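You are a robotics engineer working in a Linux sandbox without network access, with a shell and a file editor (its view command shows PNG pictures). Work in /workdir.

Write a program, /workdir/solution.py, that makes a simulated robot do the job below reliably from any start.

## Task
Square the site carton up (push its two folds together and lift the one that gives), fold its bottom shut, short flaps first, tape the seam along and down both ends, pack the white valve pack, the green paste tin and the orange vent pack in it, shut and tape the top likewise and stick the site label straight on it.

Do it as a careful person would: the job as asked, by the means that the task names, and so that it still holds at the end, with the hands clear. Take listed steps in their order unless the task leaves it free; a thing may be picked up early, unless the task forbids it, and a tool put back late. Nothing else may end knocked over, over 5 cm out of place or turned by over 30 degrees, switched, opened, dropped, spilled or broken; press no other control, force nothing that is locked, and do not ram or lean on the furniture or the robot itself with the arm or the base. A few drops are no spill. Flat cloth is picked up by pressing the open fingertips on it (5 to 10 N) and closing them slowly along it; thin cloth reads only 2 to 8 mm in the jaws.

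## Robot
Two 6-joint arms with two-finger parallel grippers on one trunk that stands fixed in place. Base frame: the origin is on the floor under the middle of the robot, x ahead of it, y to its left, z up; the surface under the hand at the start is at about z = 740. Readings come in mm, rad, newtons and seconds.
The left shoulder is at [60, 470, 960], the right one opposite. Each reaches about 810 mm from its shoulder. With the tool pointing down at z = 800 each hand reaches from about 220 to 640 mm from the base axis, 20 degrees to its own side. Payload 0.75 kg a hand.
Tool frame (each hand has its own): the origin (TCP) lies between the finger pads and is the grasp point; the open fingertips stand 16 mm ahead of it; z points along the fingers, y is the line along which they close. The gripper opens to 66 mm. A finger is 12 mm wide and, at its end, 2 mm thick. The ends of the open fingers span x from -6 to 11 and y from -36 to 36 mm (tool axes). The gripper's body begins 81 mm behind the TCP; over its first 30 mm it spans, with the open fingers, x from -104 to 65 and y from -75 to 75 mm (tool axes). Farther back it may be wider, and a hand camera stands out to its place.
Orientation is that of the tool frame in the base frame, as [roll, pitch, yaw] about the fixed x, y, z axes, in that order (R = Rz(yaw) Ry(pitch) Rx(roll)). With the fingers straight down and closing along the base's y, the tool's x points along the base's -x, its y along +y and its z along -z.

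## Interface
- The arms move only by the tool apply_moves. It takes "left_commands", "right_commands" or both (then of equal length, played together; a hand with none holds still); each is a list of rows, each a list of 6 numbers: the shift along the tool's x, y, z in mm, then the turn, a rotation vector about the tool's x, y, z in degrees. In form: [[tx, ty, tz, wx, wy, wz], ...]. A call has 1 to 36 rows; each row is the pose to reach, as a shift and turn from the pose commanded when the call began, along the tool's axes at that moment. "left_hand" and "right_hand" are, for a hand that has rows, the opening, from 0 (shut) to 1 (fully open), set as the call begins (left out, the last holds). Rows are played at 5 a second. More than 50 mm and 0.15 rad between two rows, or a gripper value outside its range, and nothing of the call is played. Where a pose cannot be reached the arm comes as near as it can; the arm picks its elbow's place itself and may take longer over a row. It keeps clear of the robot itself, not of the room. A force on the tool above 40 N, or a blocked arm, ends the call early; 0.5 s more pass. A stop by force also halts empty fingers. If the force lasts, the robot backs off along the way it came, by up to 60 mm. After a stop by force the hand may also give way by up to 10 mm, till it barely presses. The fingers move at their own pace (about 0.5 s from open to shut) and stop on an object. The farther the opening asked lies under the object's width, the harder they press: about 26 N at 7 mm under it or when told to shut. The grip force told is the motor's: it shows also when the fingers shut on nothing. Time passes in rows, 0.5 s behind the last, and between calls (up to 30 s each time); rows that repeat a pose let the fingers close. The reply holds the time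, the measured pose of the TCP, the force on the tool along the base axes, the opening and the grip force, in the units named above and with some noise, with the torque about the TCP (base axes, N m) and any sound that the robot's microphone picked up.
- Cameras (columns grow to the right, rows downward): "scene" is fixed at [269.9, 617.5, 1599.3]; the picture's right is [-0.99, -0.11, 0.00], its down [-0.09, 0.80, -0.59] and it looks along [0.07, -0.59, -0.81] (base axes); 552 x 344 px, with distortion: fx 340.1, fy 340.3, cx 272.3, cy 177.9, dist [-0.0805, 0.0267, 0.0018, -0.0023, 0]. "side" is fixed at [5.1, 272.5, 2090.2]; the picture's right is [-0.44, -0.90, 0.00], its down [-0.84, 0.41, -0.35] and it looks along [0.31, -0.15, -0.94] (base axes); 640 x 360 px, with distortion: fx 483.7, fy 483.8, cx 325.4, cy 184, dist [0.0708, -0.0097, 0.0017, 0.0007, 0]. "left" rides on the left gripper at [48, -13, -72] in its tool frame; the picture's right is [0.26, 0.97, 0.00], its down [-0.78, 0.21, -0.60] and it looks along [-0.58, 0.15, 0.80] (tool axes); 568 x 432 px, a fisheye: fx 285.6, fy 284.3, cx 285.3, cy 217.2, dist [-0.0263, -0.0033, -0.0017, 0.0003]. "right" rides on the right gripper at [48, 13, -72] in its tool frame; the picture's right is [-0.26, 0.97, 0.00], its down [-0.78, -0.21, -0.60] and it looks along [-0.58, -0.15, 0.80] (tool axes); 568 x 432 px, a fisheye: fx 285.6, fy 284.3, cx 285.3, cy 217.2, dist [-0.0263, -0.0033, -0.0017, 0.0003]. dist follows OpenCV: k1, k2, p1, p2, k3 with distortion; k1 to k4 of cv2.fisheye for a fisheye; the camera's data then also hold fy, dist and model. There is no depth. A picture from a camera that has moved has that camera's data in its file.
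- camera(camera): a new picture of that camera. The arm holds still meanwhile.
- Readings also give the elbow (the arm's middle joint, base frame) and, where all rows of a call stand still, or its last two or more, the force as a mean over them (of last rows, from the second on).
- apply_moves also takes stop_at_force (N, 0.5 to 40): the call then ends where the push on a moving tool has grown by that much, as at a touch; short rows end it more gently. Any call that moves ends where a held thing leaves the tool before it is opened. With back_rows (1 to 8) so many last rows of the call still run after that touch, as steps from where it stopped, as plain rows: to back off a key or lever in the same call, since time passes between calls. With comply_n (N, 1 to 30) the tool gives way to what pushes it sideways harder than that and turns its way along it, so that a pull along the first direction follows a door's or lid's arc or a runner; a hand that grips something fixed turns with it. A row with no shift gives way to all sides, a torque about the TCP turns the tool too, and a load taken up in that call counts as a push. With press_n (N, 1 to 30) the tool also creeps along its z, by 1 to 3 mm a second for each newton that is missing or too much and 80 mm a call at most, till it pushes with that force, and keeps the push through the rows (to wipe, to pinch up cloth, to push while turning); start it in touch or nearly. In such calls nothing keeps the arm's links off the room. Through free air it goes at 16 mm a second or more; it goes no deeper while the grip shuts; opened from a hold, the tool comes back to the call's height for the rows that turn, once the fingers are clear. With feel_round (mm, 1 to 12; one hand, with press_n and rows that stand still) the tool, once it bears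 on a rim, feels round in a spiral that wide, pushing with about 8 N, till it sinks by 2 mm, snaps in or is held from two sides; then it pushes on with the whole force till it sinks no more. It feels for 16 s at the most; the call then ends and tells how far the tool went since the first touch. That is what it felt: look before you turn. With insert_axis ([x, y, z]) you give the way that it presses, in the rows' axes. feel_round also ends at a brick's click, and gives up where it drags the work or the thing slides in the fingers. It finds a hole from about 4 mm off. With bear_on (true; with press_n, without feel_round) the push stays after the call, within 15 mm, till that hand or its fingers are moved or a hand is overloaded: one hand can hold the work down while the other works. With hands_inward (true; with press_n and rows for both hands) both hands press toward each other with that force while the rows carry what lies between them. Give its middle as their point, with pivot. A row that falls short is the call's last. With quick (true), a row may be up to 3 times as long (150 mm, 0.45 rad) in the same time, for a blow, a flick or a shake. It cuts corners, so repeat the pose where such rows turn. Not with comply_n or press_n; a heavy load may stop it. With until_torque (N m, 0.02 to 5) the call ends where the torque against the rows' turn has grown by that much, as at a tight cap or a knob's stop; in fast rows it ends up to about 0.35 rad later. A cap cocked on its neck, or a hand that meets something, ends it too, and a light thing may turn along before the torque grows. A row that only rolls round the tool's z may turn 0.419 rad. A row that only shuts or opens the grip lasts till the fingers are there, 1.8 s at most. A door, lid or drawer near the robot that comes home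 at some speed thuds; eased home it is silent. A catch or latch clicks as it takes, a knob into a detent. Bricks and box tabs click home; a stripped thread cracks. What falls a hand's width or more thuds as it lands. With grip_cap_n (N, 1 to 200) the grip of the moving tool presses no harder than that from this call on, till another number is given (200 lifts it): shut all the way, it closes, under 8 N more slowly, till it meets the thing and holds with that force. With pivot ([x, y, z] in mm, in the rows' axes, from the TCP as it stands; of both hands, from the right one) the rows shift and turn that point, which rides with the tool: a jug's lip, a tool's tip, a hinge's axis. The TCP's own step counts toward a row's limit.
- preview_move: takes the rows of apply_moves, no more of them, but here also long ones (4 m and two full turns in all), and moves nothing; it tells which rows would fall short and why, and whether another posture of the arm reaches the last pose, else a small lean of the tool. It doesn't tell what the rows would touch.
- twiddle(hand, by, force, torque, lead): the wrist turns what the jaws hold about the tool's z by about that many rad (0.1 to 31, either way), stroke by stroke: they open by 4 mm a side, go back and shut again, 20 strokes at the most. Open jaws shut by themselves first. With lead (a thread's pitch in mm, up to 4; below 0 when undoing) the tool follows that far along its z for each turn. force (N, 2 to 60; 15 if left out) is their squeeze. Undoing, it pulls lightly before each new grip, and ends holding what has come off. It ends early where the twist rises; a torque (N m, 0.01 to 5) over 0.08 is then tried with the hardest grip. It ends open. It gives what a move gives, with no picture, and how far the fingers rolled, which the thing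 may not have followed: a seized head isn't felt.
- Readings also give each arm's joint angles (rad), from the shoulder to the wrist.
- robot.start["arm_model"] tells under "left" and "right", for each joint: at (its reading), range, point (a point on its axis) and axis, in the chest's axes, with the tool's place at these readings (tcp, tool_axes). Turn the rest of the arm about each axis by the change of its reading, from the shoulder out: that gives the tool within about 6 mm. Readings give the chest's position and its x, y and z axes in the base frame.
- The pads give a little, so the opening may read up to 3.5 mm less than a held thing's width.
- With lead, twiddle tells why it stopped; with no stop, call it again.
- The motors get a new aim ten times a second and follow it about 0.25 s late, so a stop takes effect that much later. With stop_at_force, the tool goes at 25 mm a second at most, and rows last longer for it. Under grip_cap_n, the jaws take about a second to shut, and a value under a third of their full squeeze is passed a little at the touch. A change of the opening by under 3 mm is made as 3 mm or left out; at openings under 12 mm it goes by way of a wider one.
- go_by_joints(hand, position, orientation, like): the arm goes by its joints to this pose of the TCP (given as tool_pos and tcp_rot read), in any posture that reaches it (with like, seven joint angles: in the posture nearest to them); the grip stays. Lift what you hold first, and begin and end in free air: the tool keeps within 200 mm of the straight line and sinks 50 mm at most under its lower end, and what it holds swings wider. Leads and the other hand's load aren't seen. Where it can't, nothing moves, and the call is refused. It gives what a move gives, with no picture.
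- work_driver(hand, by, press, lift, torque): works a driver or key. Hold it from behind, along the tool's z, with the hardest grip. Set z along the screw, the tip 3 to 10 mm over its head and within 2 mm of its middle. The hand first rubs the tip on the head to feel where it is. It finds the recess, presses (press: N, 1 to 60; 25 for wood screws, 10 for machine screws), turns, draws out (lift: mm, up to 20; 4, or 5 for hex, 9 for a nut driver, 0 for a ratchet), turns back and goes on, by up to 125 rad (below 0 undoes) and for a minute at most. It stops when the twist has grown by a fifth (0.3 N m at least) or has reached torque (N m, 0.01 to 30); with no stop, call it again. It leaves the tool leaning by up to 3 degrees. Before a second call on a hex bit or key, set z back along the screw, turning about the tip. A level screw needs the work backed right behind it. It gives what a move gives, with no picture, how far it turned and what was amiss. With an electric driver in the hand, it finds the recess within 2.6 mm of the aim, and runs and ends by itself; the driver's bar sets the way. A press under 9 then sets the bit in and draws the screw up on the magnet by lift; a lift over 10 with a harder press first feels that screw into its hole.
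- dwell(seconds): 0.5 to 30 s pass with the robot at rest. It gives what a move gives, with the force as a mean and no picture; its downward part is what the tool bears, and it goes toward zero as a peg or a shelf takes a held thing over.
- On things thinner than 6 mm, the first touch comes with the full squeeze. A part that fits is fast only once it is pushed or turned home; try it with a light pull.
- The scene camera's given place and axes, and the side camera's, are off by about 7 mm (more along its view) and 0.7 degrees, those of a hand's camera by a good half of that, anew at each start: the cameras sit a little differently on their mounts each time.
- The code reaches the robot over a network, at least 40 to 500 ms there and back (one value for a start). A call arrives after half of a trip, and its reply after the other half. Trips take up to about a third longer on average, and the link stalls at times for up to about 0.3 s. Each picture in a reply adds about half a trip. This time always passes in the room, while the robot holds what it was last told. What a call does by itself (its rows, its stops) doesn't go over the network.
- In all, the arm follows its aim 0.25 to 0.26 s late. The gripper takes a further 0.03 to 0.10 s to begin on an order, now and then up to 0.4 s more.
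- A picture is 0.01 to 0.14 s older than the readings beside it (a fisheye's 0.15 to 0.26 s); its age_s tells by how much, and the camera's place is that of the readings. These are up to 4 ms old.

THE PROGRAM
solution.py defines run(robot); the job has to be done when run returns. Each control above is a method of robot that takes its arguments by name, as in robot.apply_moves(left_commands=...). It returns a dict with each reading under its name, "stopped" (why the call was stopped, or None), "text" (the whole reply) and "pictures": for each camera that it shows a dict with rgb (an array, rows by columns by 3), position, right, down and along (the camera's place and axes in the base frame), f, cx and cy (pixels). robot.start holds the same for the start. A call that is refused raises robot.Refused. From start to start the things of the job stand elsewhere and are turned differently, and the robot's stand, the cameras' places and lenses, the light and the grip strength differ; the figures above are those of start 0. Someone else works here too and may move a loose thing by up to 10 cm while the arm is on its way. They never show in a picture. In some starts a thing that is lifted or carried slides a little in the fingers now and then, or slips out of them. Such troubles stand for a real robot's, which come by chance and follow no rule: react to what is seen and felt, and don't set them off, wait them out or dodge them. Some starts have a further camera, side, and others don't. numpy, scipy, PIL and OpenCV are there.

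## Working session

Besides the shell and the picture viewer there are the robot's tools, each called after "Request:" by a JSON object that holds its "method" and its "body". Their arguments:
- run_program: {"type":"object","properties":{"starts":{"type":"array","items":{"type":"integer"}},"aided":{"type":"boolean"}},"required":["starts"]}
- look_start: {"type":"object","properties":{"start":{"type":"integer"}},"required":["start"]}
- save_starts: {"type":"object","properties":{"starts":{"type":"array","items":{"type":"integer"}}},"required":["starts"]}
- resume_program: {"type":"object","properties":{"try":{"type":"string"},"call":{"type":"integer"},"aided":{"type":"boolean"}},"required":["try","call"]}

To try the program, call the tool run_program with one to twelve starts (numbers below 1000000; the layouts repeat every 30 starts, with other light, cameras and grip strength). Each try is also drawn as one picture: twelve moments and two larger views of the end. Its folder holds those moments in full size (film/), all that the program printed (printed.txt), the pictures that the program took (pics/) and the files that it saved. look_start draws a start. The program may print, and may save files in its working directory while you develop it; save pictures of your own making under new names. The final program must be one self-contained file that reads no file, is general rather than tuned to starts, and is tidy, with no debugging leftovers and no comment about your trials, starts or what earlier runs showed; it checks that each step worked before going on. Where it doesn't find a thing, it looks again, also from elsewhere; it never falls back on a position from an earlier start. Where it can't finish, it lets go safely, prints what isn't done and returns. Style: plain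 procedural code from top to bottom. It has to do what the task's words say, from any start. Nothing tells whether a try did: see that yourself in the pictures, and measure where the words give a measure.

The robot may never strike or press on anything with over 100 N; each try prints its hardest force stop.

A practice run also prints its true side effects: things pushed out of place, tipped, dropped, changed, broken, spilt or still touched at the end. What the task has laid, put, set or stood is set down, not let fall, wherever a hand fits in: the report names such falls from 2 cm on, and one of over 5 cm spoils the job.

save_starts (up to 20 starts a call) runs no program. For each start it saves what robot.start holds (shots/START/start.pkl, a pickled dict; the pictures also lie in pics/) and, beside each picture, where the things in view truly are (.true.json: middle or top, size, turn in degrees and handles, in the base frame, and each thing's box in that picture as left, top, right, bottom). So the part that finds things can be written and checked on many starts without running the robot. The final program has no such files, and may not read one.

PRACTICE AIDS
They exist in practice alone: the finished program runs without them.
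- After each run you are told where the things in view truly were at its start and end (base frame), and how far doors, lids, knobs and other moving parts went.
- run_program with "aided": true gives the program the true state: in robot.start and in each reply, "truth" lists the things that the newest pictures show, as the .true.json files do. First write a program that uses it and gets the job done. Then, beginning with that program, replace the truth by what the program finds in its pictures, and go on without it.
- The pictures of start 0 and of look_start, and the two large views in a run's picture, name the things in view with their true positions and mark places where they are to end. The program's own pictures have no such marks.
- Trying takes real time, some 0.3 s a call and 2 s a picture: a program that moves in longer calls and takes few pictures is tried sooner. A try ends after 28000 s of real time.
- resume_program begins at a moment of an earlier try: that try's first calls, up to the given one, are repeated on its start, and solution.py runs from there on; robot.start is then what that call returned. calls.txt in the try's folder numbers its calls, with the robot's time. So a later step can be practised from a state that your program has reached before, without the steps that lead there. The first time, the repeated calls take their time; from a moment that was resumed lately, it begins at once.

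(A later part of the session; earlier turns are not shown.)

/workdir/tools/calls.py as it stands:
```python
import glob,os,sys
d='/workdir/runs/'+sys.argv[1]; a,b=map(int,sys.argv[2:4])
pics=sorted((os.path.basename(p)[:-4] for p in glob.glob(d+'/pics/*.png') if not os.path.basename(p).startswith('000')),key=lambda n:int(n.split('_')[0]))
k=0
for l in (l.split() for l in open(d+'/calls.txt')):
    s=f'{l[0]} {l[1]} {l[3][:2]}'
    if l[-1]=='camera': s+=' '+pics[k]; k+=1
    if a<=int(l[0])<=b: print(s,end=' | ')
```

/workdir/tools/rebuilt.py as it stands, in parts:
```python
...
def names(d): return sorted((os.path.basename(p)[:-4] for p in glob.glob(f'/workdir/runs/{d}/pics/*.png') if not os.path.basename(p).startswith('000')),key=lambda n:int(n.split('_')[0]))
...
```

View /workdir/view/sheet.png

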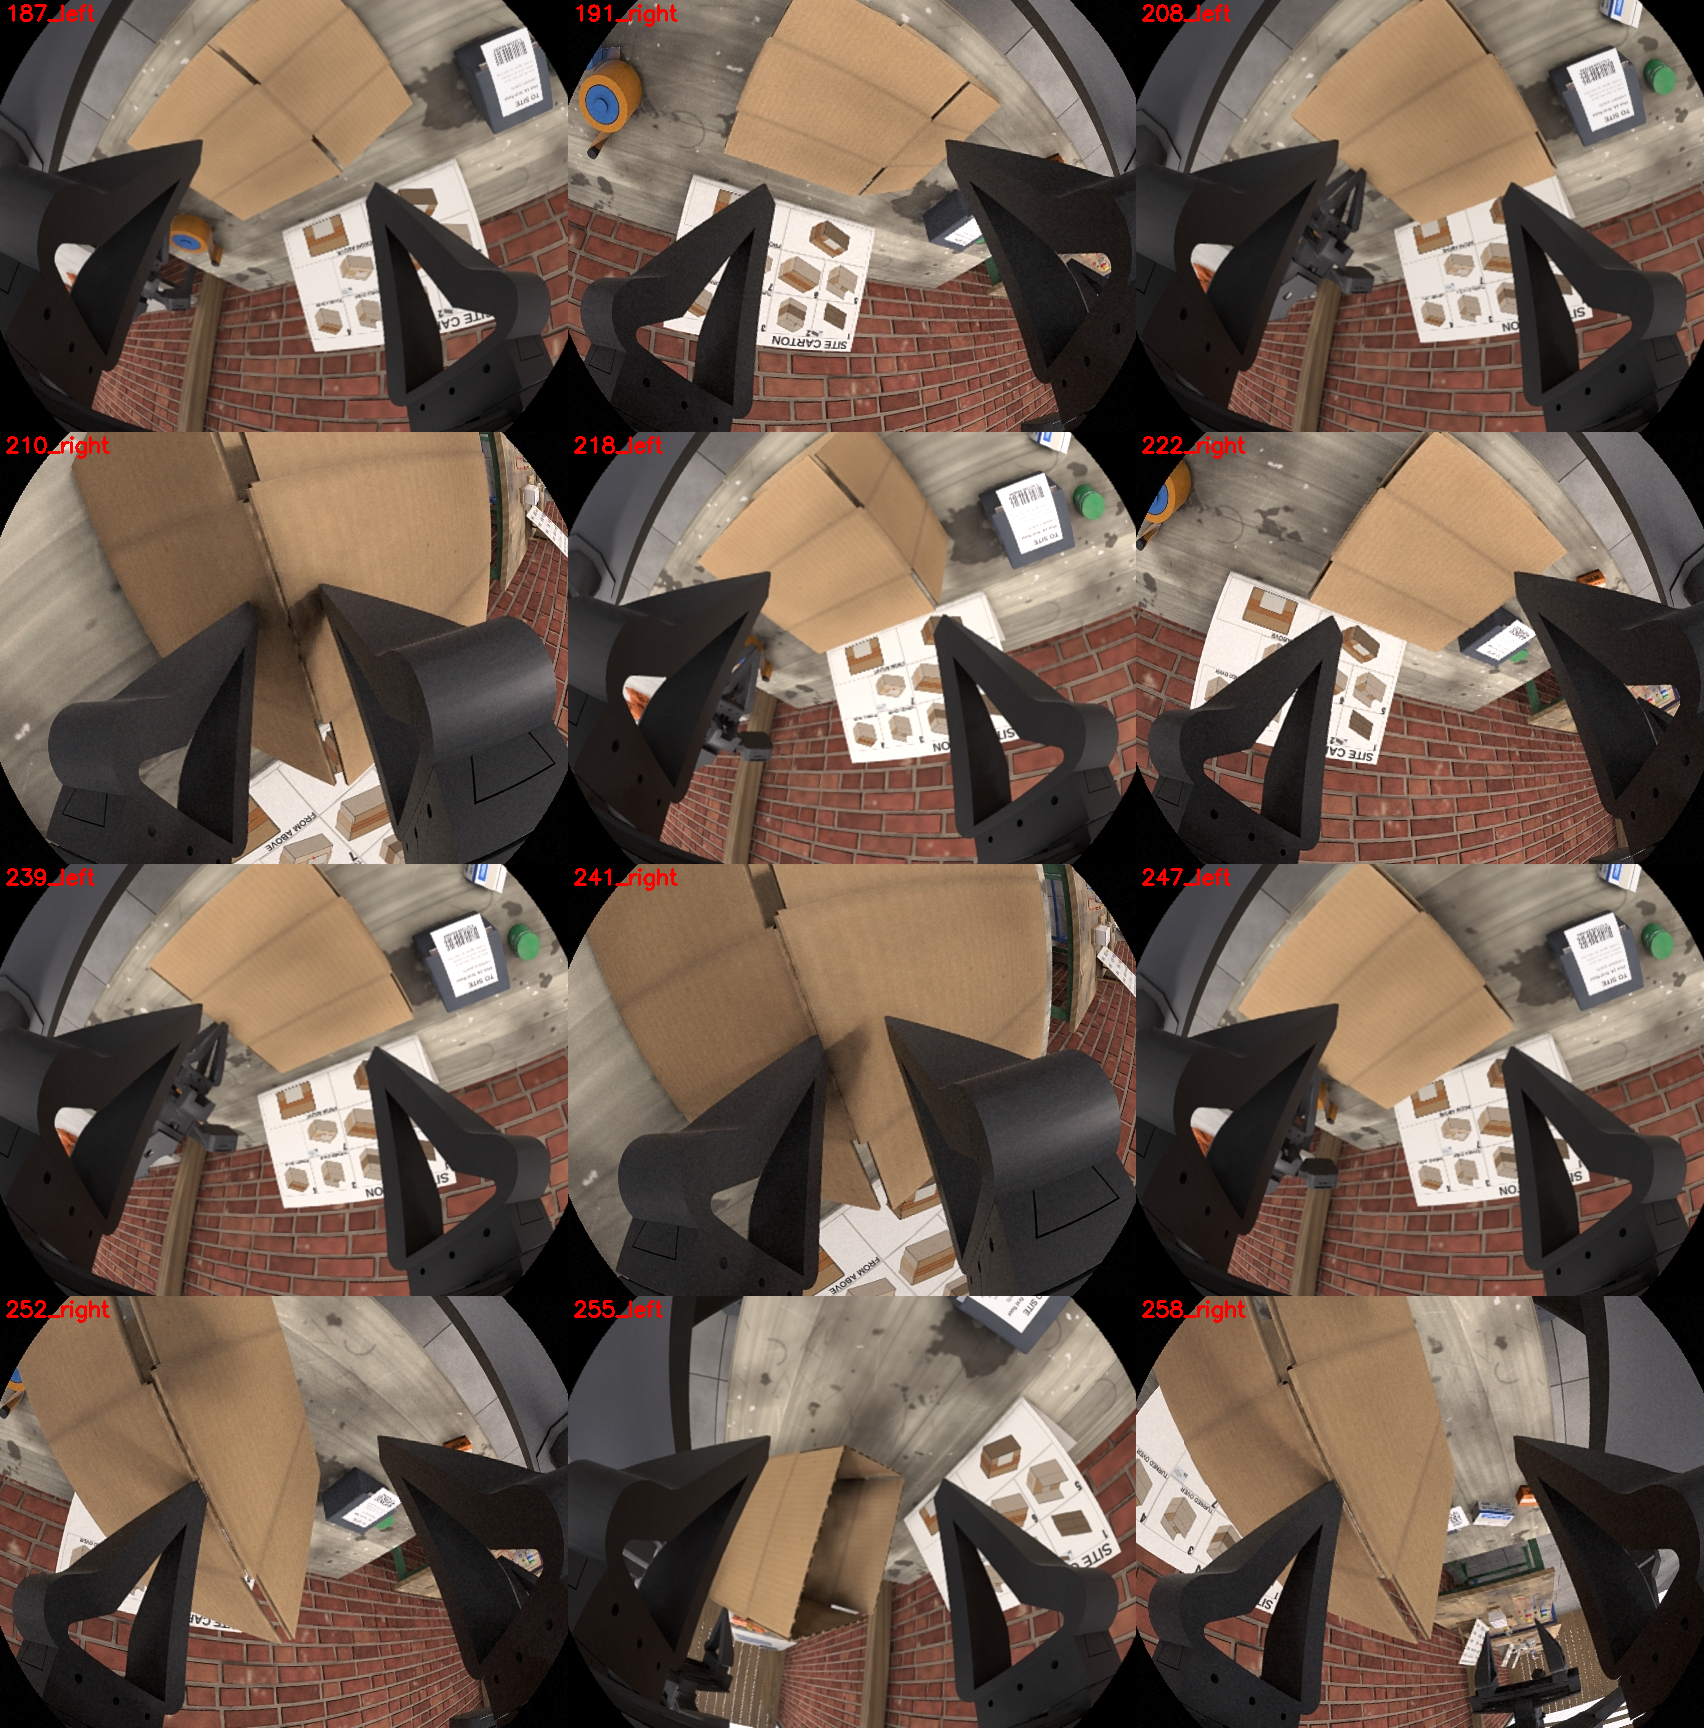

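```bash
cd /workdir && cat src/f_poses.py | sed -n 1,75p; cat src/c_carton.py; cat tools/stub.sh; cat dev.py
```

```text
# ---------------------------------------------------------------- the hands' poses at the carton

def at_fold(point, tilt, lean, sense, y):
    """Fingers that point toward +x by a tilt and toward -y by a lean.

    The lower corner of the tip's edge at y leads, and lies at the point."""
    rotation = turn(-np.sign(tilt) * lean / 2 * Z) @ turn(-lean * X) @ axes([sind(tilt), 0, -cosd(tilt)], x=-sense * Y)
    corners = [rotation @ [x, y * np.sign(rotation[0, 1] * tilt), 16] for x in (-3, 9)]
    return pose(point - min(corners, key=lambda corner: corner[2]), rotation)


def stop_finger(B, tilt, lean, sense, back=0.0, rise=0.0):
    """The shut left fingers on the bench, against the carton's left fold."""
    return B @ at_fold([-110 - back, 0, 2.8 * cosd(lean) + rise], tilt, lean, sense, 2.5)


def fold_line(angle):
    return np.array([110 + 150 * cosd(angle), 0, BOARD + 150 * sind(angle)])


def fold_push(B, angle, back=0.0, rise=0.0):
    """The right fingers, 24 mm apart, with the lower tip on the line of the right fold."""
    return B @ at_fold(fold_line(angle) + [back, 0, rise], -min(25 + angle / 3, 45), 0, 1, -12)


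def fold_fork(B, angle, back=0.0):
    """The right fingers, 24 mm apart, astride the raised right fold."""
    tilt = min(50, 90 - angle / 2)
    depth = 24 * sind(tilt) - BOARD
    under = (BOARD - depth * cosd(angle)) / sind(max(angle, 90 - tilt))
    point = fold_line(angle) + [under + back * cosd(angle / 2), 0, back * sind(angle / 2) - depth]
    return B @ at_fold(point, -tilt, 0, 1, -12)


def deep_pinch(box, side, along, lean, sense, short=0.0, pitch=0.0):
    """The fingers astride an upper flap and down to the wall under it, or short of that by some mm."""
    rotation = turn(pitch * X) @ axes([-sense * sind(lean), 0, -cosd(lean)], y=sense * Y)
    tip = [along + short * sense * sind(lean), 0, FLAP - 87 + 0.4 * abs(lean - 10) + short]
    return hinge(box, side) @ tip_at(tip, rotation)


def finger_on(box, side, angle, tilt, width, reach=52.0):
    """The right hand with its outer fingertip on the outside of a flap, and its body leaning inward by a tilt."""
    lean, sense, along = {NEAR: (-13, -1, -30), FAR: (13, 1, 30), FRONT: (0, 1, 10)}[side]
    rotation = turn(-tilt * X) @ axes([sind(lean), 0, -cosd(lean)], y=sense * Y)
    point = turn(-angle * X) @ [along, -BOARD / 2, reach]
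    return hinge(box, side) @ tip_at(point + rotation[:, 1] * sense * width / 2, rotation)


def end_pinch(box, angle, slope, sense):
    """The left hand on the near end of the back flap."""
    return flap(box, BACK, angle) @ tip_at([78, 0, 55], axes([-cosd(slope), 0, -sind(slope)], y=sense * Y))


def wedge(box, height):
    """The open right fingers between the tips of the short flaps."""
    return box["K"] @ tip_at([0, 5, 47 + height], axes([0, sind(2), -cosd(2)], x=-Y))


def on_top(K, x, y, heading, tilt, camera_up, height=0.0):
    """Fingertips side by side on the shut carton's top; the tool points along a heading, tilted from upright."""
    way = np.array([cosd(heading), sind(heading), 0])
    return K @ tip_at([x, y, HEIGHT / 2 + 5 * sind(tilt) + height],
                      axes(way * sind(tilt) - Z * cosd(tilt), x=camera_up * way))


def gun_grip(slant):
    """The tool in the gun's frame, on its handle and slanted toward its nose."""
    return pose([-58, -18, 23], axes([sind(slant), 0, -cosd(slant)], x=X))


GUN_GRIP = gun_grip(45)
ROLLER = np.array([141.0, -50, 29])


# ---------------------------------------------------------------- the carton's shape

LENGTH, WIDTH, HEIGHT, BOARD, FLAP = 227.0, 157.0, 105.5, 3.5, 76.0
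STILTS = 51.0 + FLAP  # height of the carton's middle when it stands on straight flaps
FAR, BACK, NEAR, FRONT = range(4)  # its sides, along +x, +y, -x and -y; FAR and NEAR are the short ones
SIDES = ("far", "back", "near", "front")
OPEN, SHUT = (0, 0, 0, 0), (90, 90, 90, 90)


def carton(K, upper=OPEN, lower=OPEN, shear=0.0):
    """K is its middle, with x along its length and z toward the upper flaps; flaps count degrees inward."""
    return dict(K=K, upper=np.array(upper, float), lower=np.array(lower, float), shear=shear)


def lying(B, angle, upper=OPEN, lower=OPEN):
    """The carton on its front wall, whose middle is at B, with the short walls raised by an angle."""
    return carton(B @ pose([75 * cosd(angle), 0, BOARD + 75 * sind(angle)], turn(90 * X)), upper, lower, angle - 90)


def lying_on(box):
    """The middle of the wall that a lying carton rests on."""
    return box["K"] @ inv(lying(np.eye(4), box["shear"] + 90)["K"])


def hinge(box, side, end=1):
    """Frame of a flap's crease: x along it, y inward, z along the straight flap."""
    across = rot_z(np.radians(box["shear"])) @ Y
    if side in (FAR, NEAR):
        out, middle, rise = (1 - side) * np.cross(across, Z), (1 - side) * 110 * X, 47.0
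    else:
        out, middle, rise = (2 - side) * Y, (2 - side) * 75 * across, 51.0
    return box["K"] @ pose(middle + out * BOARD / 2 + end * rise * Z,
                           np.column_stack([np.cross(-out, end * Z), -out, end * Z]))


def flap(box, side, angle, end=1):
    """Frame of a flap that is folded inward by an angle."""
    return hinge(box, side, end) @ pose(np.zeros(3), rot_x(-np.radians(angle)))


def carton_parts(box, without=()):
    parts = []
    for side in range(4):
        span, rise = (150, 47) if side in (FAR, NEAR) else (220, 51)
        parts.append(part(hinge(box, side), [span + 2, BOARD, 2 * rise + 2], "card", [0, 0, -rise]))
        parts += [part(flap(box, side, box[name][side], end), [span - 4, BOARD, FLAP], "card", [0, 0, FLAP / 2])
                  for end, name in ((1, "upper"), (-1, "lower")) if end < 0 or side not in without]
    return parts


def outline(parts, spacing=30.0):
    """Balls along the edges of some flat parts."""
    balls = []
    for T, _, half, _ in parts:
        steps = [np.linspace(-h, h, int(2 * h / spacing) + 2) if h > 5 else [0.0] for h in half]
        points = lattice(*steps, 2.0)
        balls.append(moved(T, points[(np.abs(points[:, :3]) > half - 1e-6).any(1)]))
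    return np.vstack(balls)
#!/bin/bash
printf "import sys; sys.path.insert(0,'/workdir')\nfrom dev import *\ndef run(robot): go(robot,$1)\n" > /workdir/solution.py; cat /workdir/solution.py | tail -1
"""development harness: loads src/*.py into one namespace, logs calls, saves checkpoints for resume"""
import glob, pickle, os, json, sys, time, traceback
for _f in sorted(glob.glob('/workdir/src/*.py')):
    exec(compile(open(_f).read(), _f, 'exec'), globals())
np.set_printoptions(precision=1, suppress=True, linewidth=200)
NM={'flat carton':'site carton','feeder':'site label','tape gun':'blue tape gun','leaflet':'carton leaflet','valve pack':'white valve pack','paste tin':'green paste tin','vent pack':'orange vent pack'}
LOG=[None]
def log(*a):
    s=' '.join(f'{x:.1f}' if isinstance(x,float) else str(x) for x in a)
    if LOG[0]: LOG[0].write(f"{S['robot'].n:4d} {s}\n"); LOG[0].flush()
    else: print(s)
SKIP=('play','follow','swing','g','bear','set_grip','where','<lambda>','<listcomp>','go','run','settle','look','<module>','wrapped')
def where():
    return '/'.join([f.name for f in traceback.extract_stack() if f.name not in SKIP and '/workdir/src' in f.filename][-2:])
class Counted:
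    def __init__(s, robot, n=0): s.r = robot; s.n = n; s.start = robot.start; s.Refused = robot.Refused; s.truth = {}; s.note(robot.start); s.fresh=[]
    def note(s, r):
        for t in r.get('truth') or []: s.truth[t['name']] = dict(t, call=s.n)
    def __getattr__(s, k):
        f = getattr(s.r, k)
        def g(**kw):
            s.n += 1; os.makedirs('replies',exist_ok=True)
            if s.n<=REPLAY[1]:
                src=os.path.realpath(f'/workdir/runs/{REPLAY[0]}/replies/{s.n}.pkl'); kind,r=pickle.load(open(src,'rb')); os.symlink(src,f'replies/{s.n}.pkl')
                assert kind==k,f'replay differs at {s.n}: {kind} was recorded, {k} is asked'
            else:
                r = f(**kw); r={a:b for a,b in r.items() if a!='pictures' or k=='camera'}; pickle.dump((k,r),open(f'replies/{s.n}.pkl','wb'))
            s.note(r); s.fresh = r.get('truth') or s.fresh
            if r.get('stopped'): log('  [stopped:', r['stopped'][:90], where(), ']')
            extra = [l[:150] for l in r.get('text', '').split('\n') if l and not l.startswith(('clock', 'left_', 'right_', 'chest', 'taken', 'left joints', 'right joints','stop','heard: rip'))]
            if extra: log('  [', extra, where(), ']')
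            fr=[x for x in traceback.extract_stack() if '/workdir/src' in x.filename and x.name not in SKIP]
            t=f"{s.n} {k[:6]} {fr[-1].name if fr else ''}:{fr[-1].lineno if fr else ''} "+(kw.get('camera') or '')
            for h in SIDE:
                if h+'_commands' in kw: t+=f" {h[0].upper()}{len(kw[h+'_commands'])} {np.array(r[h+'_tool_pos']).round()} F{np.array(r[h+'_force']).round()} w{r[h+'_grip_width']}"
            open('trace.txt','a').write(t+' '+' '.join(l for l in r.get('text','').split('\n') if l.startswith('heard'))+'\n')
            return r
        return g
REPLAY=['',0]
def live(): return S['robot'].n>=REPLAY[1]
def checkpoint(name):
    r = S['robot']; d = {k: v for k, v in S.items() if k != 'robot'}; tr = os.path.basename(os.getcwd())
    pickle.dump((d, r.n, r.truth, tr), open(f'/workdir/state/{name}.pkl', 'wb')); log('CHECKPOINT', name, tr, r.n)
def offline(name):
    import types
    d, n, truth, tr = pickle.load(open(f'/workdir/state/{name}.pkl', 'rb')); S.update({"parts":dict(THINGS),"fallen":set(),"packed":set(),**d},mishaps=0,doubts=[]); 'gun home' in S and S.setdefault('gun rest',S['at']['tape gun']); S['robot']=types.SimpleNamespace(truth=truth,n=n,tr=tr); return truth
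def restore(robot, name):
    truth=offline(name); S['robot'] = Counted(robot, S['robot'].n); S['robot'].truth = {**truth, **S['robot'].truth}
def surveyed(n):
    T=offline(f'cal{n}'); S.update(pickle.load(open(f'/workdir/data/found{n}.pkl','rb')))
    for h in SIDE: carry(h)
    S['gun home']=S['gun rest']=S['at']['tape gun']
    return T
def startno(): return int(os.getcwd().split('start')[-1].split('_')[0])
def tru(name): return S['robot'].truth[name]
def truthpose(T,name):
    t=T.get(NM[name])
    if not t: return None
    G=placed(*t['centre'][:2],t['yaw'])
    return {'flat carton':G@pose(75*X),'feeder':G@spun(90*Z),'leaflet':G@spun(90*Z)@pose(-96*X)}.get(name,G)
def frame_fit():
    """rigid map from the truth's frame to mine, from the things found in the survey"""
    P=[(truthpose(S['robot'].truth,n)[:3,3],S['at'][n][:3,3]) for n in THINGS if n!='leaflet' and NM[n] in S['robot'].truth]
    a,b=np.array(P).transpose(1,0,2)
    S['frame']=placed(*least_squares(lambda p:(at(placed(*p,0),a)-b)[:,:2].ravel(),np.zeros(3),loss='soft_l1').x,0)
def mine(p): return at(S.get('frame',np.eye(4)),p)
def peek(cams=('scene',)):
    for c in cams: S['robot'].camera(camera=c)
def carton_error(box,age=4):
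    """truth minus model: shift, turn, true upper flaps, true shear"""
    T=S['robot'].truth; H={(s,e):hinge(box,s,e)[:3,3] for s in range(4) for e in(1,-1)}; a=[]; b=[]; up=np.full(4,np.nan); low=up.copy()
    for n,t in T.items():
        if n.endswith('flap') and t['call']>=S['robot'].n-age:
            p=mine(t['pivot']); k=min(H,key=lambda k:np.linalg.norm(H[k]-p)); a.append(H[k]); b.append(p); (up if k[1]>0 else low)[k[0]]=t['now']
    if len(a)<3: return None
    a,b=np.array(a),np.array(b); Rm=Rotation.align_vectors(b-b.mean(0),a-a.mean(0))[0].as_matrix()
    d=b.mean(0)+Rm@(box['K'][:3,3]-a.mean(0))-box['K'][:3,3]
    w=[T[k] for k in('site carton left wall','site carton right wall') if k in T]
    return d,angles(Rm),up,low,max(w,key=lambda t:t['call'])['now']-90
def true_K(box):
    e=carton_error(box); return pose(box['K'][:3,3]+e[0],turn(e[1])@box['K'][:3,:3])
def carton_report(box,label=''):
    e=carton_error(box); K=box['K']
    if e: log(label,'K',K[:3,3].round(),round(yaw_of(K)),'err',e[0],e[1],'upper',box['upper'].round(),'true',e[2].round(),'shear %.0f/%.0f'%(box['shear'],e[4]))
    else: log(label,'K',K[:3,3].round(),round(yaw_of(K)),'upper',box['upper'].round(),'shear %.0f'%box['shear'])
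def gun_true():
    t=tru('blue tape gun'); R0=(tool(R)@inv(S['in hand'][2]))[:3,:3]; c=np.array(t['centre']); h=np.array(t['handles'][0])-c
    def res(w):
        M=turn(w)@R0
        return np.r_[(M@[-93,-18,0]-h)/0.5,(np.degrees(np.arccos(np.clip(M[2,2],-1,1)))-t['tilt'])/0.4,wrap(yaw_of(M)-t['yaw'])*np.hypot(*M[:2,0])/0.4,w/50]
    return S['frame']@pose(c,turn(least_squares(res,np.zeros(3)).x)@R0)@pose(-29*Z)
def wrap_fn(name,after):
    f=globals()[name]
    def wrapped(*a,**k):
        r=f(*a,**k)
        try: after(r,*a,**k)
        except Exception as e: log('   (report failed',name,repr(e)[:80],')')
        return r
    globals()[name]=wrapped
def spy(*names):
    """after each live move made directly by these functions, take a picture and log the truth"""
    def after(r,paths,*a,**k):
        fr=[x for x in traceback.extract_stack() if '/workdir/src' in x.filename and x.name not in SKIP]
        if fr[-1].name not in names: return
        if not live() and pickle.load(open(f"/workdir/runs/{REPLAY[0]}/replies/{S['robot'].n+1}.pkl",'rb'))[0]!='camera': return
        peek(); T=S['robot'].truth; t=T['site carton']; e=carton_error(S['carton'],0) if 'carton' in S and fr[-1].name!='open_fold' else None
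        s=f"   {fr[-1].name}:{fr[-1].lineno}"+''.join(f" {h[0].upper()} lag{gap(forward(h,S['aim'][h]),tool(h))[:3]} F{force(h).round()} w{opening(h)}" for h in paths)
        w=max((T[k] for k in('site carton left wall','site carton right wall')),key=lambda t:t['call'])['now']
        if e and fr[-1].name!='fold_over': s+=f" K{e[0].round()}{e[1].round()} up{e[2].round()} sh{e[4]:.0f}"
        else: s+=f" C{t['centre']} y{t['yaw']} t{t['tilt']} wall {w}"
        if S.get('in hand',(0,0))[1]=='tape gun' and 'carton' in S and T['blue tape gun']['call']==S['robot'].n:
            K=true_K(S['carton']) if e else S['carton']['K']; G=inv(K)@gun_true(); s+=f" roller{at(G,ROLLER)} pitch {np.degrees(np.arctan2(-G[2,0],G[2,1])):.0f} axle{np.degrees(np.arcsin(G[[0,2],2])).round()} {' '.join(x[7:] for x in S['reply']['text'].split(chr(10)) if x.startswith('heard'))} seam{(inv(S['carton']['K'])@S.get('seam',K))[[0,2],3]}"
        log(s)
    wrap_fn('play',after)
def watch():
    def a_fit(r,box,views,*a,**k):
        S['share']=r[1]; os.path.exists(f"fit{S['robot'].n}.pkl") or pickle.dump((box,[{k:v for k,v in w.items() if k not in('tones','clear')} for w in views],a,k,{k:v for k,v in S.items() if k!='robot'},S['robot'].truth,S['robot'].n),open(f"fit{S['robot'].n}.pkl",'wb'))
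    wrap_fn('fit_carton',a_fit)
    wrap_fn('see_carton',lambda r,*a,**k:carton_report(r,f"{where().split('/')[-1]} share {S['share']:.2f}"))
    def a_see(r,name,*a,**k):
        T=S['at'][name]; G=truthpose(S['robot'].truth,name) if S['robot'].fresh else None
        log(where().split('/')[-1],name,r is not False,T[:2,3].round(),round(yaw_of(T)),*(('err',(mine(G[:3,3])-T[:3,3])[:2],float(wrap(yaw_of(S['frame']@G)-yaw_of(T),180))) if G is not None else ()))
    wrap_fn('see',a_see); wrap_fn('still_there',a_see)
    def a_gun(r,*a):
        G=tool(R)@inv(S['in hand'][2]); log('held gun',r,'off grip',gap(GUN_GRIP,S['in hand'][2]),*(('roller err',at(gun_true(),ROLLER)-at(G,ROLLER)) if S['robot'].fresh else ()))
    wrap_fn('see_held_gun',a_gun)
    def a_best(r,*a,**k):
        if where().endswith('fold_over'): log('fork check',round(r[0]['shear']),'%.2f'%r[1],*(('true',carton_error(r[0])[4]) if carton_error(r[0]) else ()))
    wrap_fn('fit_carton',a_best)
    wrap_fn('plan_stop',lambda r,*a,**k:k and log('stop',r))
    f=globals()['let_go']
    def noted_let_go():
        e=sys.exc_info()[1]; log('   AT',' < '.join(f'{f.name}:{f.lineno}' for f in traceback.extract_tb(e.__traceback__)[::-1] if f.name not in SKIP)); peek(); f()
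    globals()['let_go']=noted_let_go
def go(robot,first=0,last=99,tag='s',source=None,before=None,replay=('',0),retry=False):
    """run the steps first..last with a checkpoint after each"""
    REPLAY[:]=replay; n=startno(); LOG[0]=open('log.txt','w'); globals()['print']=log
    if first==0: begin(Counted(robot))
    elif source=='cal':
        surveyed(n); t=S['robot']; S['robot']=Counted(robot,t.n); S['robot'].truth=t.truth; frame_fit()
    else: restore(robot,source or f'{tag}{n}_{first}')
    watch()
    if before: before()
    for k in range(first,min(last+1,len(STEPS))):
        log('==',k,STEPS[k][0],'t=%.0f'%S['reply']['clock'])
        try: attempt(STEPS[k][1]) if retry else STEPS[k][1]()
        except Exception as e:
            log('FAILED',repr(e),' < '.join(f'{f.name}:{f.lineno}' for f in traceback.extract_tb(e.__traceback__)[::-1] if f.name!='wrapped')); peek(); return
        if k==0 and S['robot'].truth: frame_fit()
        checkpoint(f'{tag}{n}_{k+1}')
    log('END t=%.0f'%S['reply']['clock'])
def replay_view(tr,n):
    rep=lambda k:pickle.load(open(f'/workdir/runs/{tr}/replies/{k}.pkl','rb'))[1]
    r=S['robot']; S['robot']=type('R',(),dict(dwell=lambda s,**k:rep(n-1),camera=lambda s,**k:rep(n)))()
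    v=look(list(rep(n)['pictures'])[0]); S['robot']=r
    for t in rep(n).get('truth') or []: r.truth[t['name']]=dict(t,call=n)
    return v
def why(hand,poses,skip=(),width=None):
    out=[]
    for T in poses:
        q=inverse(hand,T)
        if q is None: out.append('far'); continue
        b=arm_balls(hand,q,width); d={n:distance(b,bl) for n,bl in S['room'].items() if n not in skip}
        j=np.argmin(np.minimum(q-LOW,HIGH-q)); d[f'ease(q{j+1},q3={np.degrees(q[2]):.0f},q5={np.degrees(q[4]):.0f})']=3*ease(q); n=min(d,key=d.get); out.append(f'{n}:{d[n]:.0f}')
    return ' '.join(out)
def survey_views(n):
    T=offline(f'cal{n}'); V=pickle.load(open(f'/workdir/data/views{n}.pkl','rb')); S['white']={}
    for v in V:
        if 'arms' not in v: v['arms']=np.vstack([arm_balls(h,v['read']+S['offset'][h] if v['name']==h else PARKED,66) for h in SIDE])
    balance(V); return T,V
def draw(view,parts,zoom=1,others=[]):
    im=view['rgb'][:,:,::-1].copy(); im[uncovered(view)==0]//=2; im[uncovered(view)==0,0]+=50; im=cv2.resize(im,None,fx=zoom,fy=zoom,interpolation=cv2.INTER_CUBIC)
    r=rim_profiles(parts,view,others,3,6.)
    if r:
        for p,f in zip(r['pixels'],r['free']): cv2.circle(im,tuple(int(x) for x in (p+.5)*zoom),1,(0,255,0) if f else (255,0,255),-1)
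    return cv2.rotate(im,cv2.ROTATE_180)
def sheet(ims,cols=3,w=480,out='/workdir/view/a.png'):
    sys.path.insert(0, '/workdir/tools'); from mont import mont
    mont(ims, out, cols, w)
def gun_report(tag,hand='right'):
    for cam in (hand,'scene'):
        peek((cam,)); t=S['robot'].truth['blue tape gun']
        if t['call']==S['robot'].n: break
    else: log(tag,'not seen',opening(hand)); return
    T=tool(hand); c=mine(t['centre']); d=c-T[:3,3]; side=unit(np.cross(T[:3,1],Z))
    log(tag,'w',opening(hand),'tcp',T[:3,3].round(),'len %.0f'%np.linalg.norm(d),'swing %.0f'%np.degrees(np.arctan2(d@side,-d[2])),'hand %.0f'%np.degrees(np.arctan2(T[:3,2]@side,-T[2,2])),'aside %.0f'%(d@T[:3,1]),'tilt',t['tilt'],'F',force(hand).round())
```

```bash
cd /workdir && grep -n "^def " src/a_core.py src/b_room.py src/g_plans.py src/k_fold.py | cut -d: -f1,3 | sed 's/src\///' | tr '\n' ';' | sed 's/def //g' | cut -c1-6000; echo; sed -n '/^def follow/,/^def look/p' src/a_core.py; sed -n '/^def withdraw/,/^$/p;/^def press_down/,/^def /p;/^def ease_off/,/^$/p' src/*.py
```

```text
a_core.py:unit(v);a_core.py:pose(p, rotation=None);a_core.py:inv(T);a_core.py:at(T, points);a_core.py:turn(degrees);a_core.py:angles(rotation);a_core.py:rot_z(a);a_core.py:rot_y(a);a_core.py:rot_x(a);a_core.py:sind(a);a_core.py:cosd(a);a_core.py:wrap(a, period=360.0);a_core.py:placed(x, y, yaw, z=BENCH);a_core.py:yaw_of(T);a_core.py:axes(z, x=None, y=None);a_core.py:spun(degrees);a_core.py:shifted(T, d);a_core.py:turned(T, point, degrees);a_core.py:tip_at(point, rotation);a_core.py:gap(A, B);a_core.py:between(A, B, t);a_core.py:links(hand, q);a_core.py:forward(hand, q);a_core.py:inverse(hand, T);a_core.py:to_motors(hand, q);a_core.py:from_motors(hand, T);a_core.py:leeway(q);a_core.py:sag(hand, q, push=np.zeros(3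));a_core.py:strength(hand, T, way);a_core.py:read_pose(reply, hand);a_core.py:joints(hand);a_core.py:tool(hand);a_core.py:opening(hand);a_core.py:force(hand);a_core.py:take_readings(reply);a_core.py:trust_reading(hand);a_core.py:commands(hand, path, push);a_core.py:play(paths, grip=None, push=None, **options);a_core.py:paced(paths, speed);a_core.py:reached(hand, T);a_core.py:solved(hand, poses);a_core.py:follow(ways, speed=150, **options);a_core.py:swing(goals, speed=200, **options);a_core.py:settle(hand, T, within=1.5);a_core.py:bear(push, rows=4);a_core.py:set_grip(hand, width, rows=3, **options);a_core.py:carry(hand, balls=None, weight=0.0, centre=TIP, point=TIP);a_core.py:begin(robot);a_core.py:told_place(picture);a_core.py:place_of(view);a_core.py:look(hand);a_core.py:project(view, points);a_core.py:in_picture(view, pixels, rim=4);a_core.py:grid(corner, right, down, columns, rows);a_core.py:sampled(view, points, image=None);a_core.py:bench_marks(view);a_core.py:shared_marks(a, b, reach);a_core.py:calibrate(views);a_core.py:survey();b_room.py:lattice(xs, ys, zs, radius);b_room.py:grip_balls(width);b_room.py:moved(T, balls);b_room.py:arm_balls(hand, q, width=None, laden=True);b_room.py:block(T, size, centre=(0, 0, 0));b_room.py:room(skip=());b_room.py:distances(balls, blocks);b_room.py:distance(balls, blocks);b_room.py:apart(a, b);b_room.py:other(hand);b_room.py:ease(q);b_room.py:margin(hand, poses, skip=(), width=None, beside=None, extra=());b_room.py:choose(rate, options, enough=20.0);b_room.py:route(hand, goal, keep=25.0);b_room.py:make_way(hand, poses);b_room.py:travel(hand, goal, speed=200, then=(), width=None);b_room.py:backed(T, by);b_room.py:withdraw(hand, back=0.0, rise=0.0, speed=70);b_room.py:furnish(edge);g_plans.py:clearance(box, skip=CARTON);g_plans.py:plan_stop(B,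 skip=CARTON, tilts=(35,), way=((14, 55), (14, 28), (14, 0), (0, 0)));g_plans.py:rate_fork(B, skip=CARTON);g_plans.py:raising(box, K);g_plans.py:onto_flap(box, side, *grip);g_plans.py:raising_way(box, K, nearer, *grip);g_plans.py:plan_raising(box, K, skip=CARTON);g_plans.py:plan_pinch(box, skip=CARTON);g_plans.py:plan_near_hold(K, skip=CARTON);g_plans.py:stroke(pitch);g_plans.py:plan_stroke(K, skip=CARTON);g_plans.py:plan_side_hold(K, skip=CARTON);g_plans.py:rate_work(K, skip=CARTON);g_plans.py:worst(steps);g_plans.py:work_places(height);g_plans.py:front_wall(F);g_plans.py:flat_balls(F);g_plans.py:hardest_squeeze(B);g_plans.py:rate_flat(F, K, skip=CARTON);g_plans.py:clear_slide(F, G, skip);g_plans.py:slides(F, nearest=385);g_plans.py:plan_flat(F, K, skip);g_plans.py:on_flat(F, hand, along, tilt, heading);g_plans.py:plan_press(hand, places, alongs);g_plans.py:turning(F, by);g_plans.py:plan_turn(F, by, skip);g_plans.py:flipping(K, spin, x, y);g_plans.py:plan_edge(hand, poses, skip=CARTON);g_plans.py:shifting(K, goal);g_plans.py:upright(K);g_plans.py:plan_flip(K, skip=CARTON);g_plans.py:plan_shift(box, K, skip=CARTON);g_plans.py:peeling(skew);g_plans.py:plan_label(K, skip=CARTON);g_plans.py:plan_packing(skip);g_plans.py:plan_work(height, skip);k_fold.py:folded(box, **angles_by_side);k_fold.py:fold_short(side, over);k_fold.py:fold_back_flap();k_fold.py:fold_front_flap();k_fold.py:hold_shut();k_fold.py:press_down(hand, T, newtons, width);k_fold.py:ease_off(hand, rise);k_fold.py:shut_end(over, anew=False);k_fold.py:roll(stops, speed=25);k_fold.py:tape_seam(newtons);k_fold.py:tape_along(views, start, way, across, length);k_fold.py:tape_laid();k_fold.py:tape_shut(end, over);

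def follow(ways, speed=150, **options):
    """Lead the tools through lists of poses of equal length, in straight lines."""
    paths = {}
    for hand, way in ways.items():
        way = [forward(hand, S["aim"][hand])] + list(way)
        parts = max(1, 12 // (len(way) - 1))
        paths[hand] = solved(hand, way[:1] + [between(a, b, (i + 1) / parts)
                                              for a, b in zip(way, way[1:]) for i in range(parts)])
    play(paced(paths, speed), **options)


def swing(goals, speed=200, **options):
    """Go to joint angles on a straight line of the joints; slowly from a stretched arm, which a quick start strains."""
    if any(S["aim"][hand][2] < 0.9 for hand in goals):
        speed = min(speed, 80)
    play(paced({hand: np.linspace(S["aim"][hand], q, 16) for hand, q in goals.items()}, speed), **options)


def settle(hand, T, within=1.5):
    """Take out what the soft joints have left over at a pose in free air."""
    for _ in range(3):
        short = gap(tool(hand), T)[:3]
        if np.linalg.norm(short) < within:
            return
        trust_reading(hand)
        play({hand: [reached(hand, T)]})
        if gap(tool(hand), T)[:3] @ unit(short) > 8:
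            raise Trouble(f"something is in the {hand} hand's way")


def bear(push, rows=4):
    """Change the force with which the hands push where they stand."""
    play({hand: [S["aim"][hand]] * rows for hand in push}, push=push)


def set_grip(hand, width, rows=3, **options):
    """Work the fingers while the arm stands still."""
    reply = S["robot"].apply_moves(**{hand + "_commands": [[0.0] * 6] * rows,
                                      hand + "_hand": float(np.clip(width / 66, 0, 1))}, **options)
    take_readings(reply)
    return opening(hand)


def carry(hand, balls=None, weight=0.0, centre=TIP, point=TIP):
    """Note what a hand holds, in its tool frame: its shape, its weight (N) and centre, and the point it pushes with."""
    S["held"][hand], S["load"][hand], S["point"][hand] = balls, (weight, centre), point


def begin(robot):
    S.update(robot=robot, shoulder=dict(SHOULDER), mishaps=0, doubts=[], parts=dict(THINGS), fallen=set(), packed=set())
    S.update({name: {} for name in ("read", "command", "aim", "push", "offset", "drag", "held", "load", "point",
                                    "mount", "told_mount", "white", "at", "room")})
    take_readings(robot.start)
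    for hand in SIDE:
        S["offset"][hand] = S["drag"][hand] = np.zeros(6)
        carry(hand)
        S["mount"][hand] = S["told_mount"][hand] = (
            inv(read_pose(robot.start, hand)) @ told_place(robot.start["pictures"][hand]))
        trust_reading(hand)


# ---------------------------------------------------------------- the cameras

def told_place(picture):
    u, _, v = np.linalg.svd(np.column_stack([picture["right"], picture["down"], picture["along"]]))
    return pose(picture["position"], u @ v)


def place_of(view):
    """Where the hand camera of a picture truly was."""
    hand = view["name"]
    return forward(hand, view["read"] + S["offset"][hand]) @ S["mount"][hand]


def look(hand):
def withdraw(hand, back=0.0, rise=0.0, speed=70):
    """Draw a hand back along its fingers and then lift it, as far as its joints allow."""
    T = tool(hand)
    way = [backed(T, d) for d in np.arange(5, back + 1, 5)]
    way += [shifted(backed(T, back), d * Z) for d in np.arange(5, rise + 1, 5)]
    way = [W for W in way if leeway(inverse(hand, W)) > 1]
    if way:
        follow({hand: way}, speed)

def press_down(hand, T, newtons, width):
    travel(hand, shifted(T, 25 * Z), width=width)
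    follow({hand: [T]}, 40, push={hand: 0 * Z})
    bear({hand: -newtons * Z})


def ease_off(hand, rise):
def ease_off(hand, rise):
    bear({hand: 0 * Z})
    withdraw(hand, 0, rise)
```

```bash
cd /workdir && cat > /tmp/t23.py <<'EOF'
import sys; sys.path.insert(0,'/workdir/tools')
from rebuilt import *
import re
tiles=[]; found=[]
for d in sorted(os.listdir('runs')):
    if int(d[:3])<118: continue
    N=names(d); k=0
    for a,b in zip(N[14:],N[15:]):
        if a.endswith('left') and b.endswith('right') and int(b.split('_')[0])-int(a.split('_')[0])==2:
            v=json.load(open(f'runs/{d}/pics/{b}.json'))
            if 930<v['position'][2]<990 and v['along'][1]>0.1 and int(b.split('_')[0])<520:
                im=cv2.imread(f'runs/{d}/pics/{b}.png')
                if im[300,225].max()<75 and im[200,345].max()<75:
                    k+=1; t=im[110:250,200:370].copy(); cv2.putText(t,f"{d.split('start')[1]} #{k}",(2,12),0,0.45,(0,0,255),1); tiles.append(t); found.append((d,a,b))
print(len(tiles)); pickle.dump(found,open('/tmp/forks.pkl','wb'))
while len(tiles)%10: tiles.append(tiles[0]*0)
cv2.imwrite('view/a.png',np.vstack([np.hstack(tiles[i:i+10]) for i in range(0,len(tiles),10)]))
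EOF
python3 /tmp/t23.py; python3 tools/calls.py 122_start183 177 215 | fold -w 220
```

```text
177 402.8 ap | 178 403.8 ap | 179 405.1 dw | 180 405.4 ca 218_left | 181 408.4 ap | 182 410.0 ap | 183 411.3 dw | 184 411.7 ca 222_right | 185 416.3 ap | 186 418.1 ap | 187 421.9 ap | 188 425.0 ap | 189 427.2 ap | 190 43
0.7 ap | 191 432.3 ap | 192 435.4 ap | 193 438.2 ap | 194 440.5 ap | 195 443.7 ap | 196 445.5 ap | 197 449.0 ap | 198 450.5 dw | 199 450.9 ca 239_left | 200 452.3 dw | 201 452.6 ca 241_right | 202 456.4 ap | 203 460.9 ap
 | 204 464.0 ap | 205 465.0 ap | 206 466.3 dw | 207 466.6 ca 247_left | 208 469.6 ap | 209 471.3 ap | 210 472.6 dw | 211 472.9 ca 252_right | 212 480.9 ap | 213 482.1 dw | 214 482.4 ca 255_left | 215 484.6 ap | Traceback (most recent call last):
  File "/tmp/t23.py", line 6, in <module>
    if int(d[:3])<118: continue
       ~~~^^^^^^^
ValueError: invalid literal for int() with base 10: 'pac'
```

View /workdir/view/a.png

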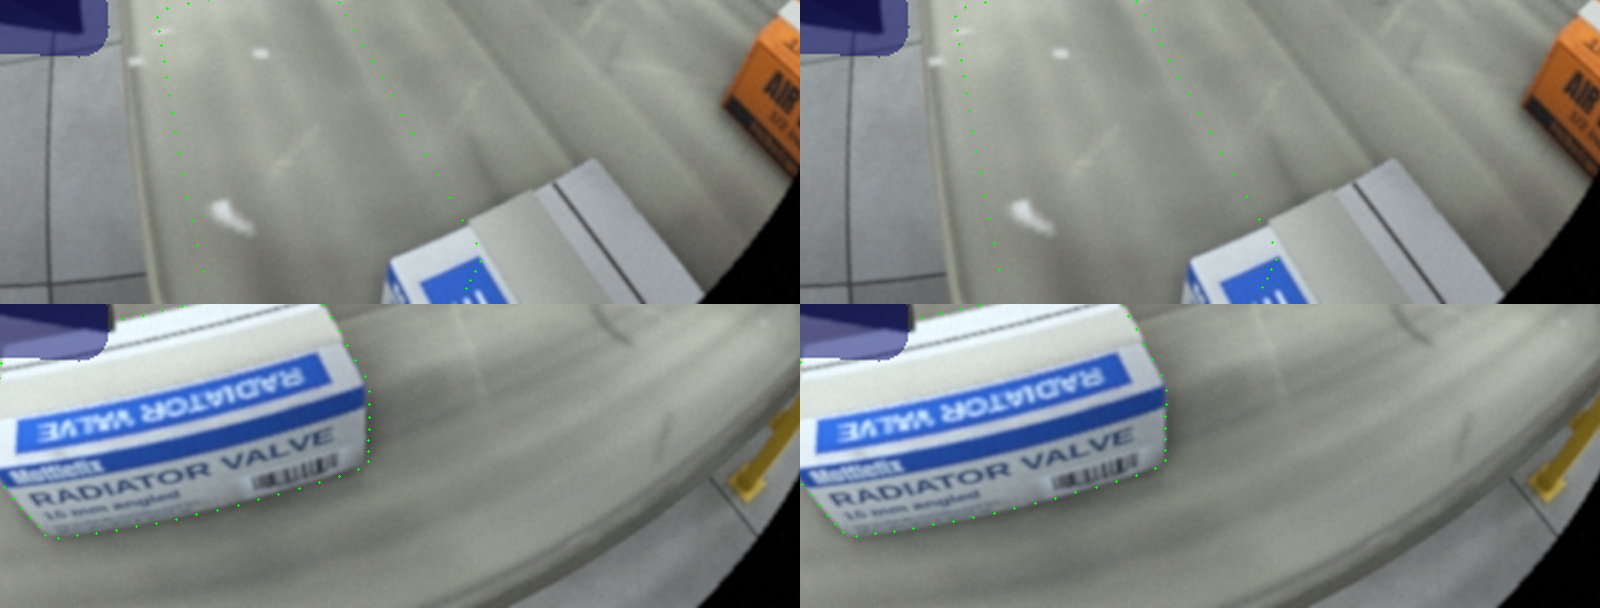

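Request:
{"method": "save_starts", "body": {"starts": [183]}}

```text
shots/183: start.pkl, pics/000_scene.true.json, pics/000_right.true.json, pics/000_left.true.json, pics/000_side.true.json
```

```bash
cd /workdir && sed -i 's/if int(d\[:3\])<118/if not d[:3].isdigit() or int(d[:3])<118/' /tmp/t23.py && rm view/a.png && python3 /tmp/t23.py
```

```text
49
```

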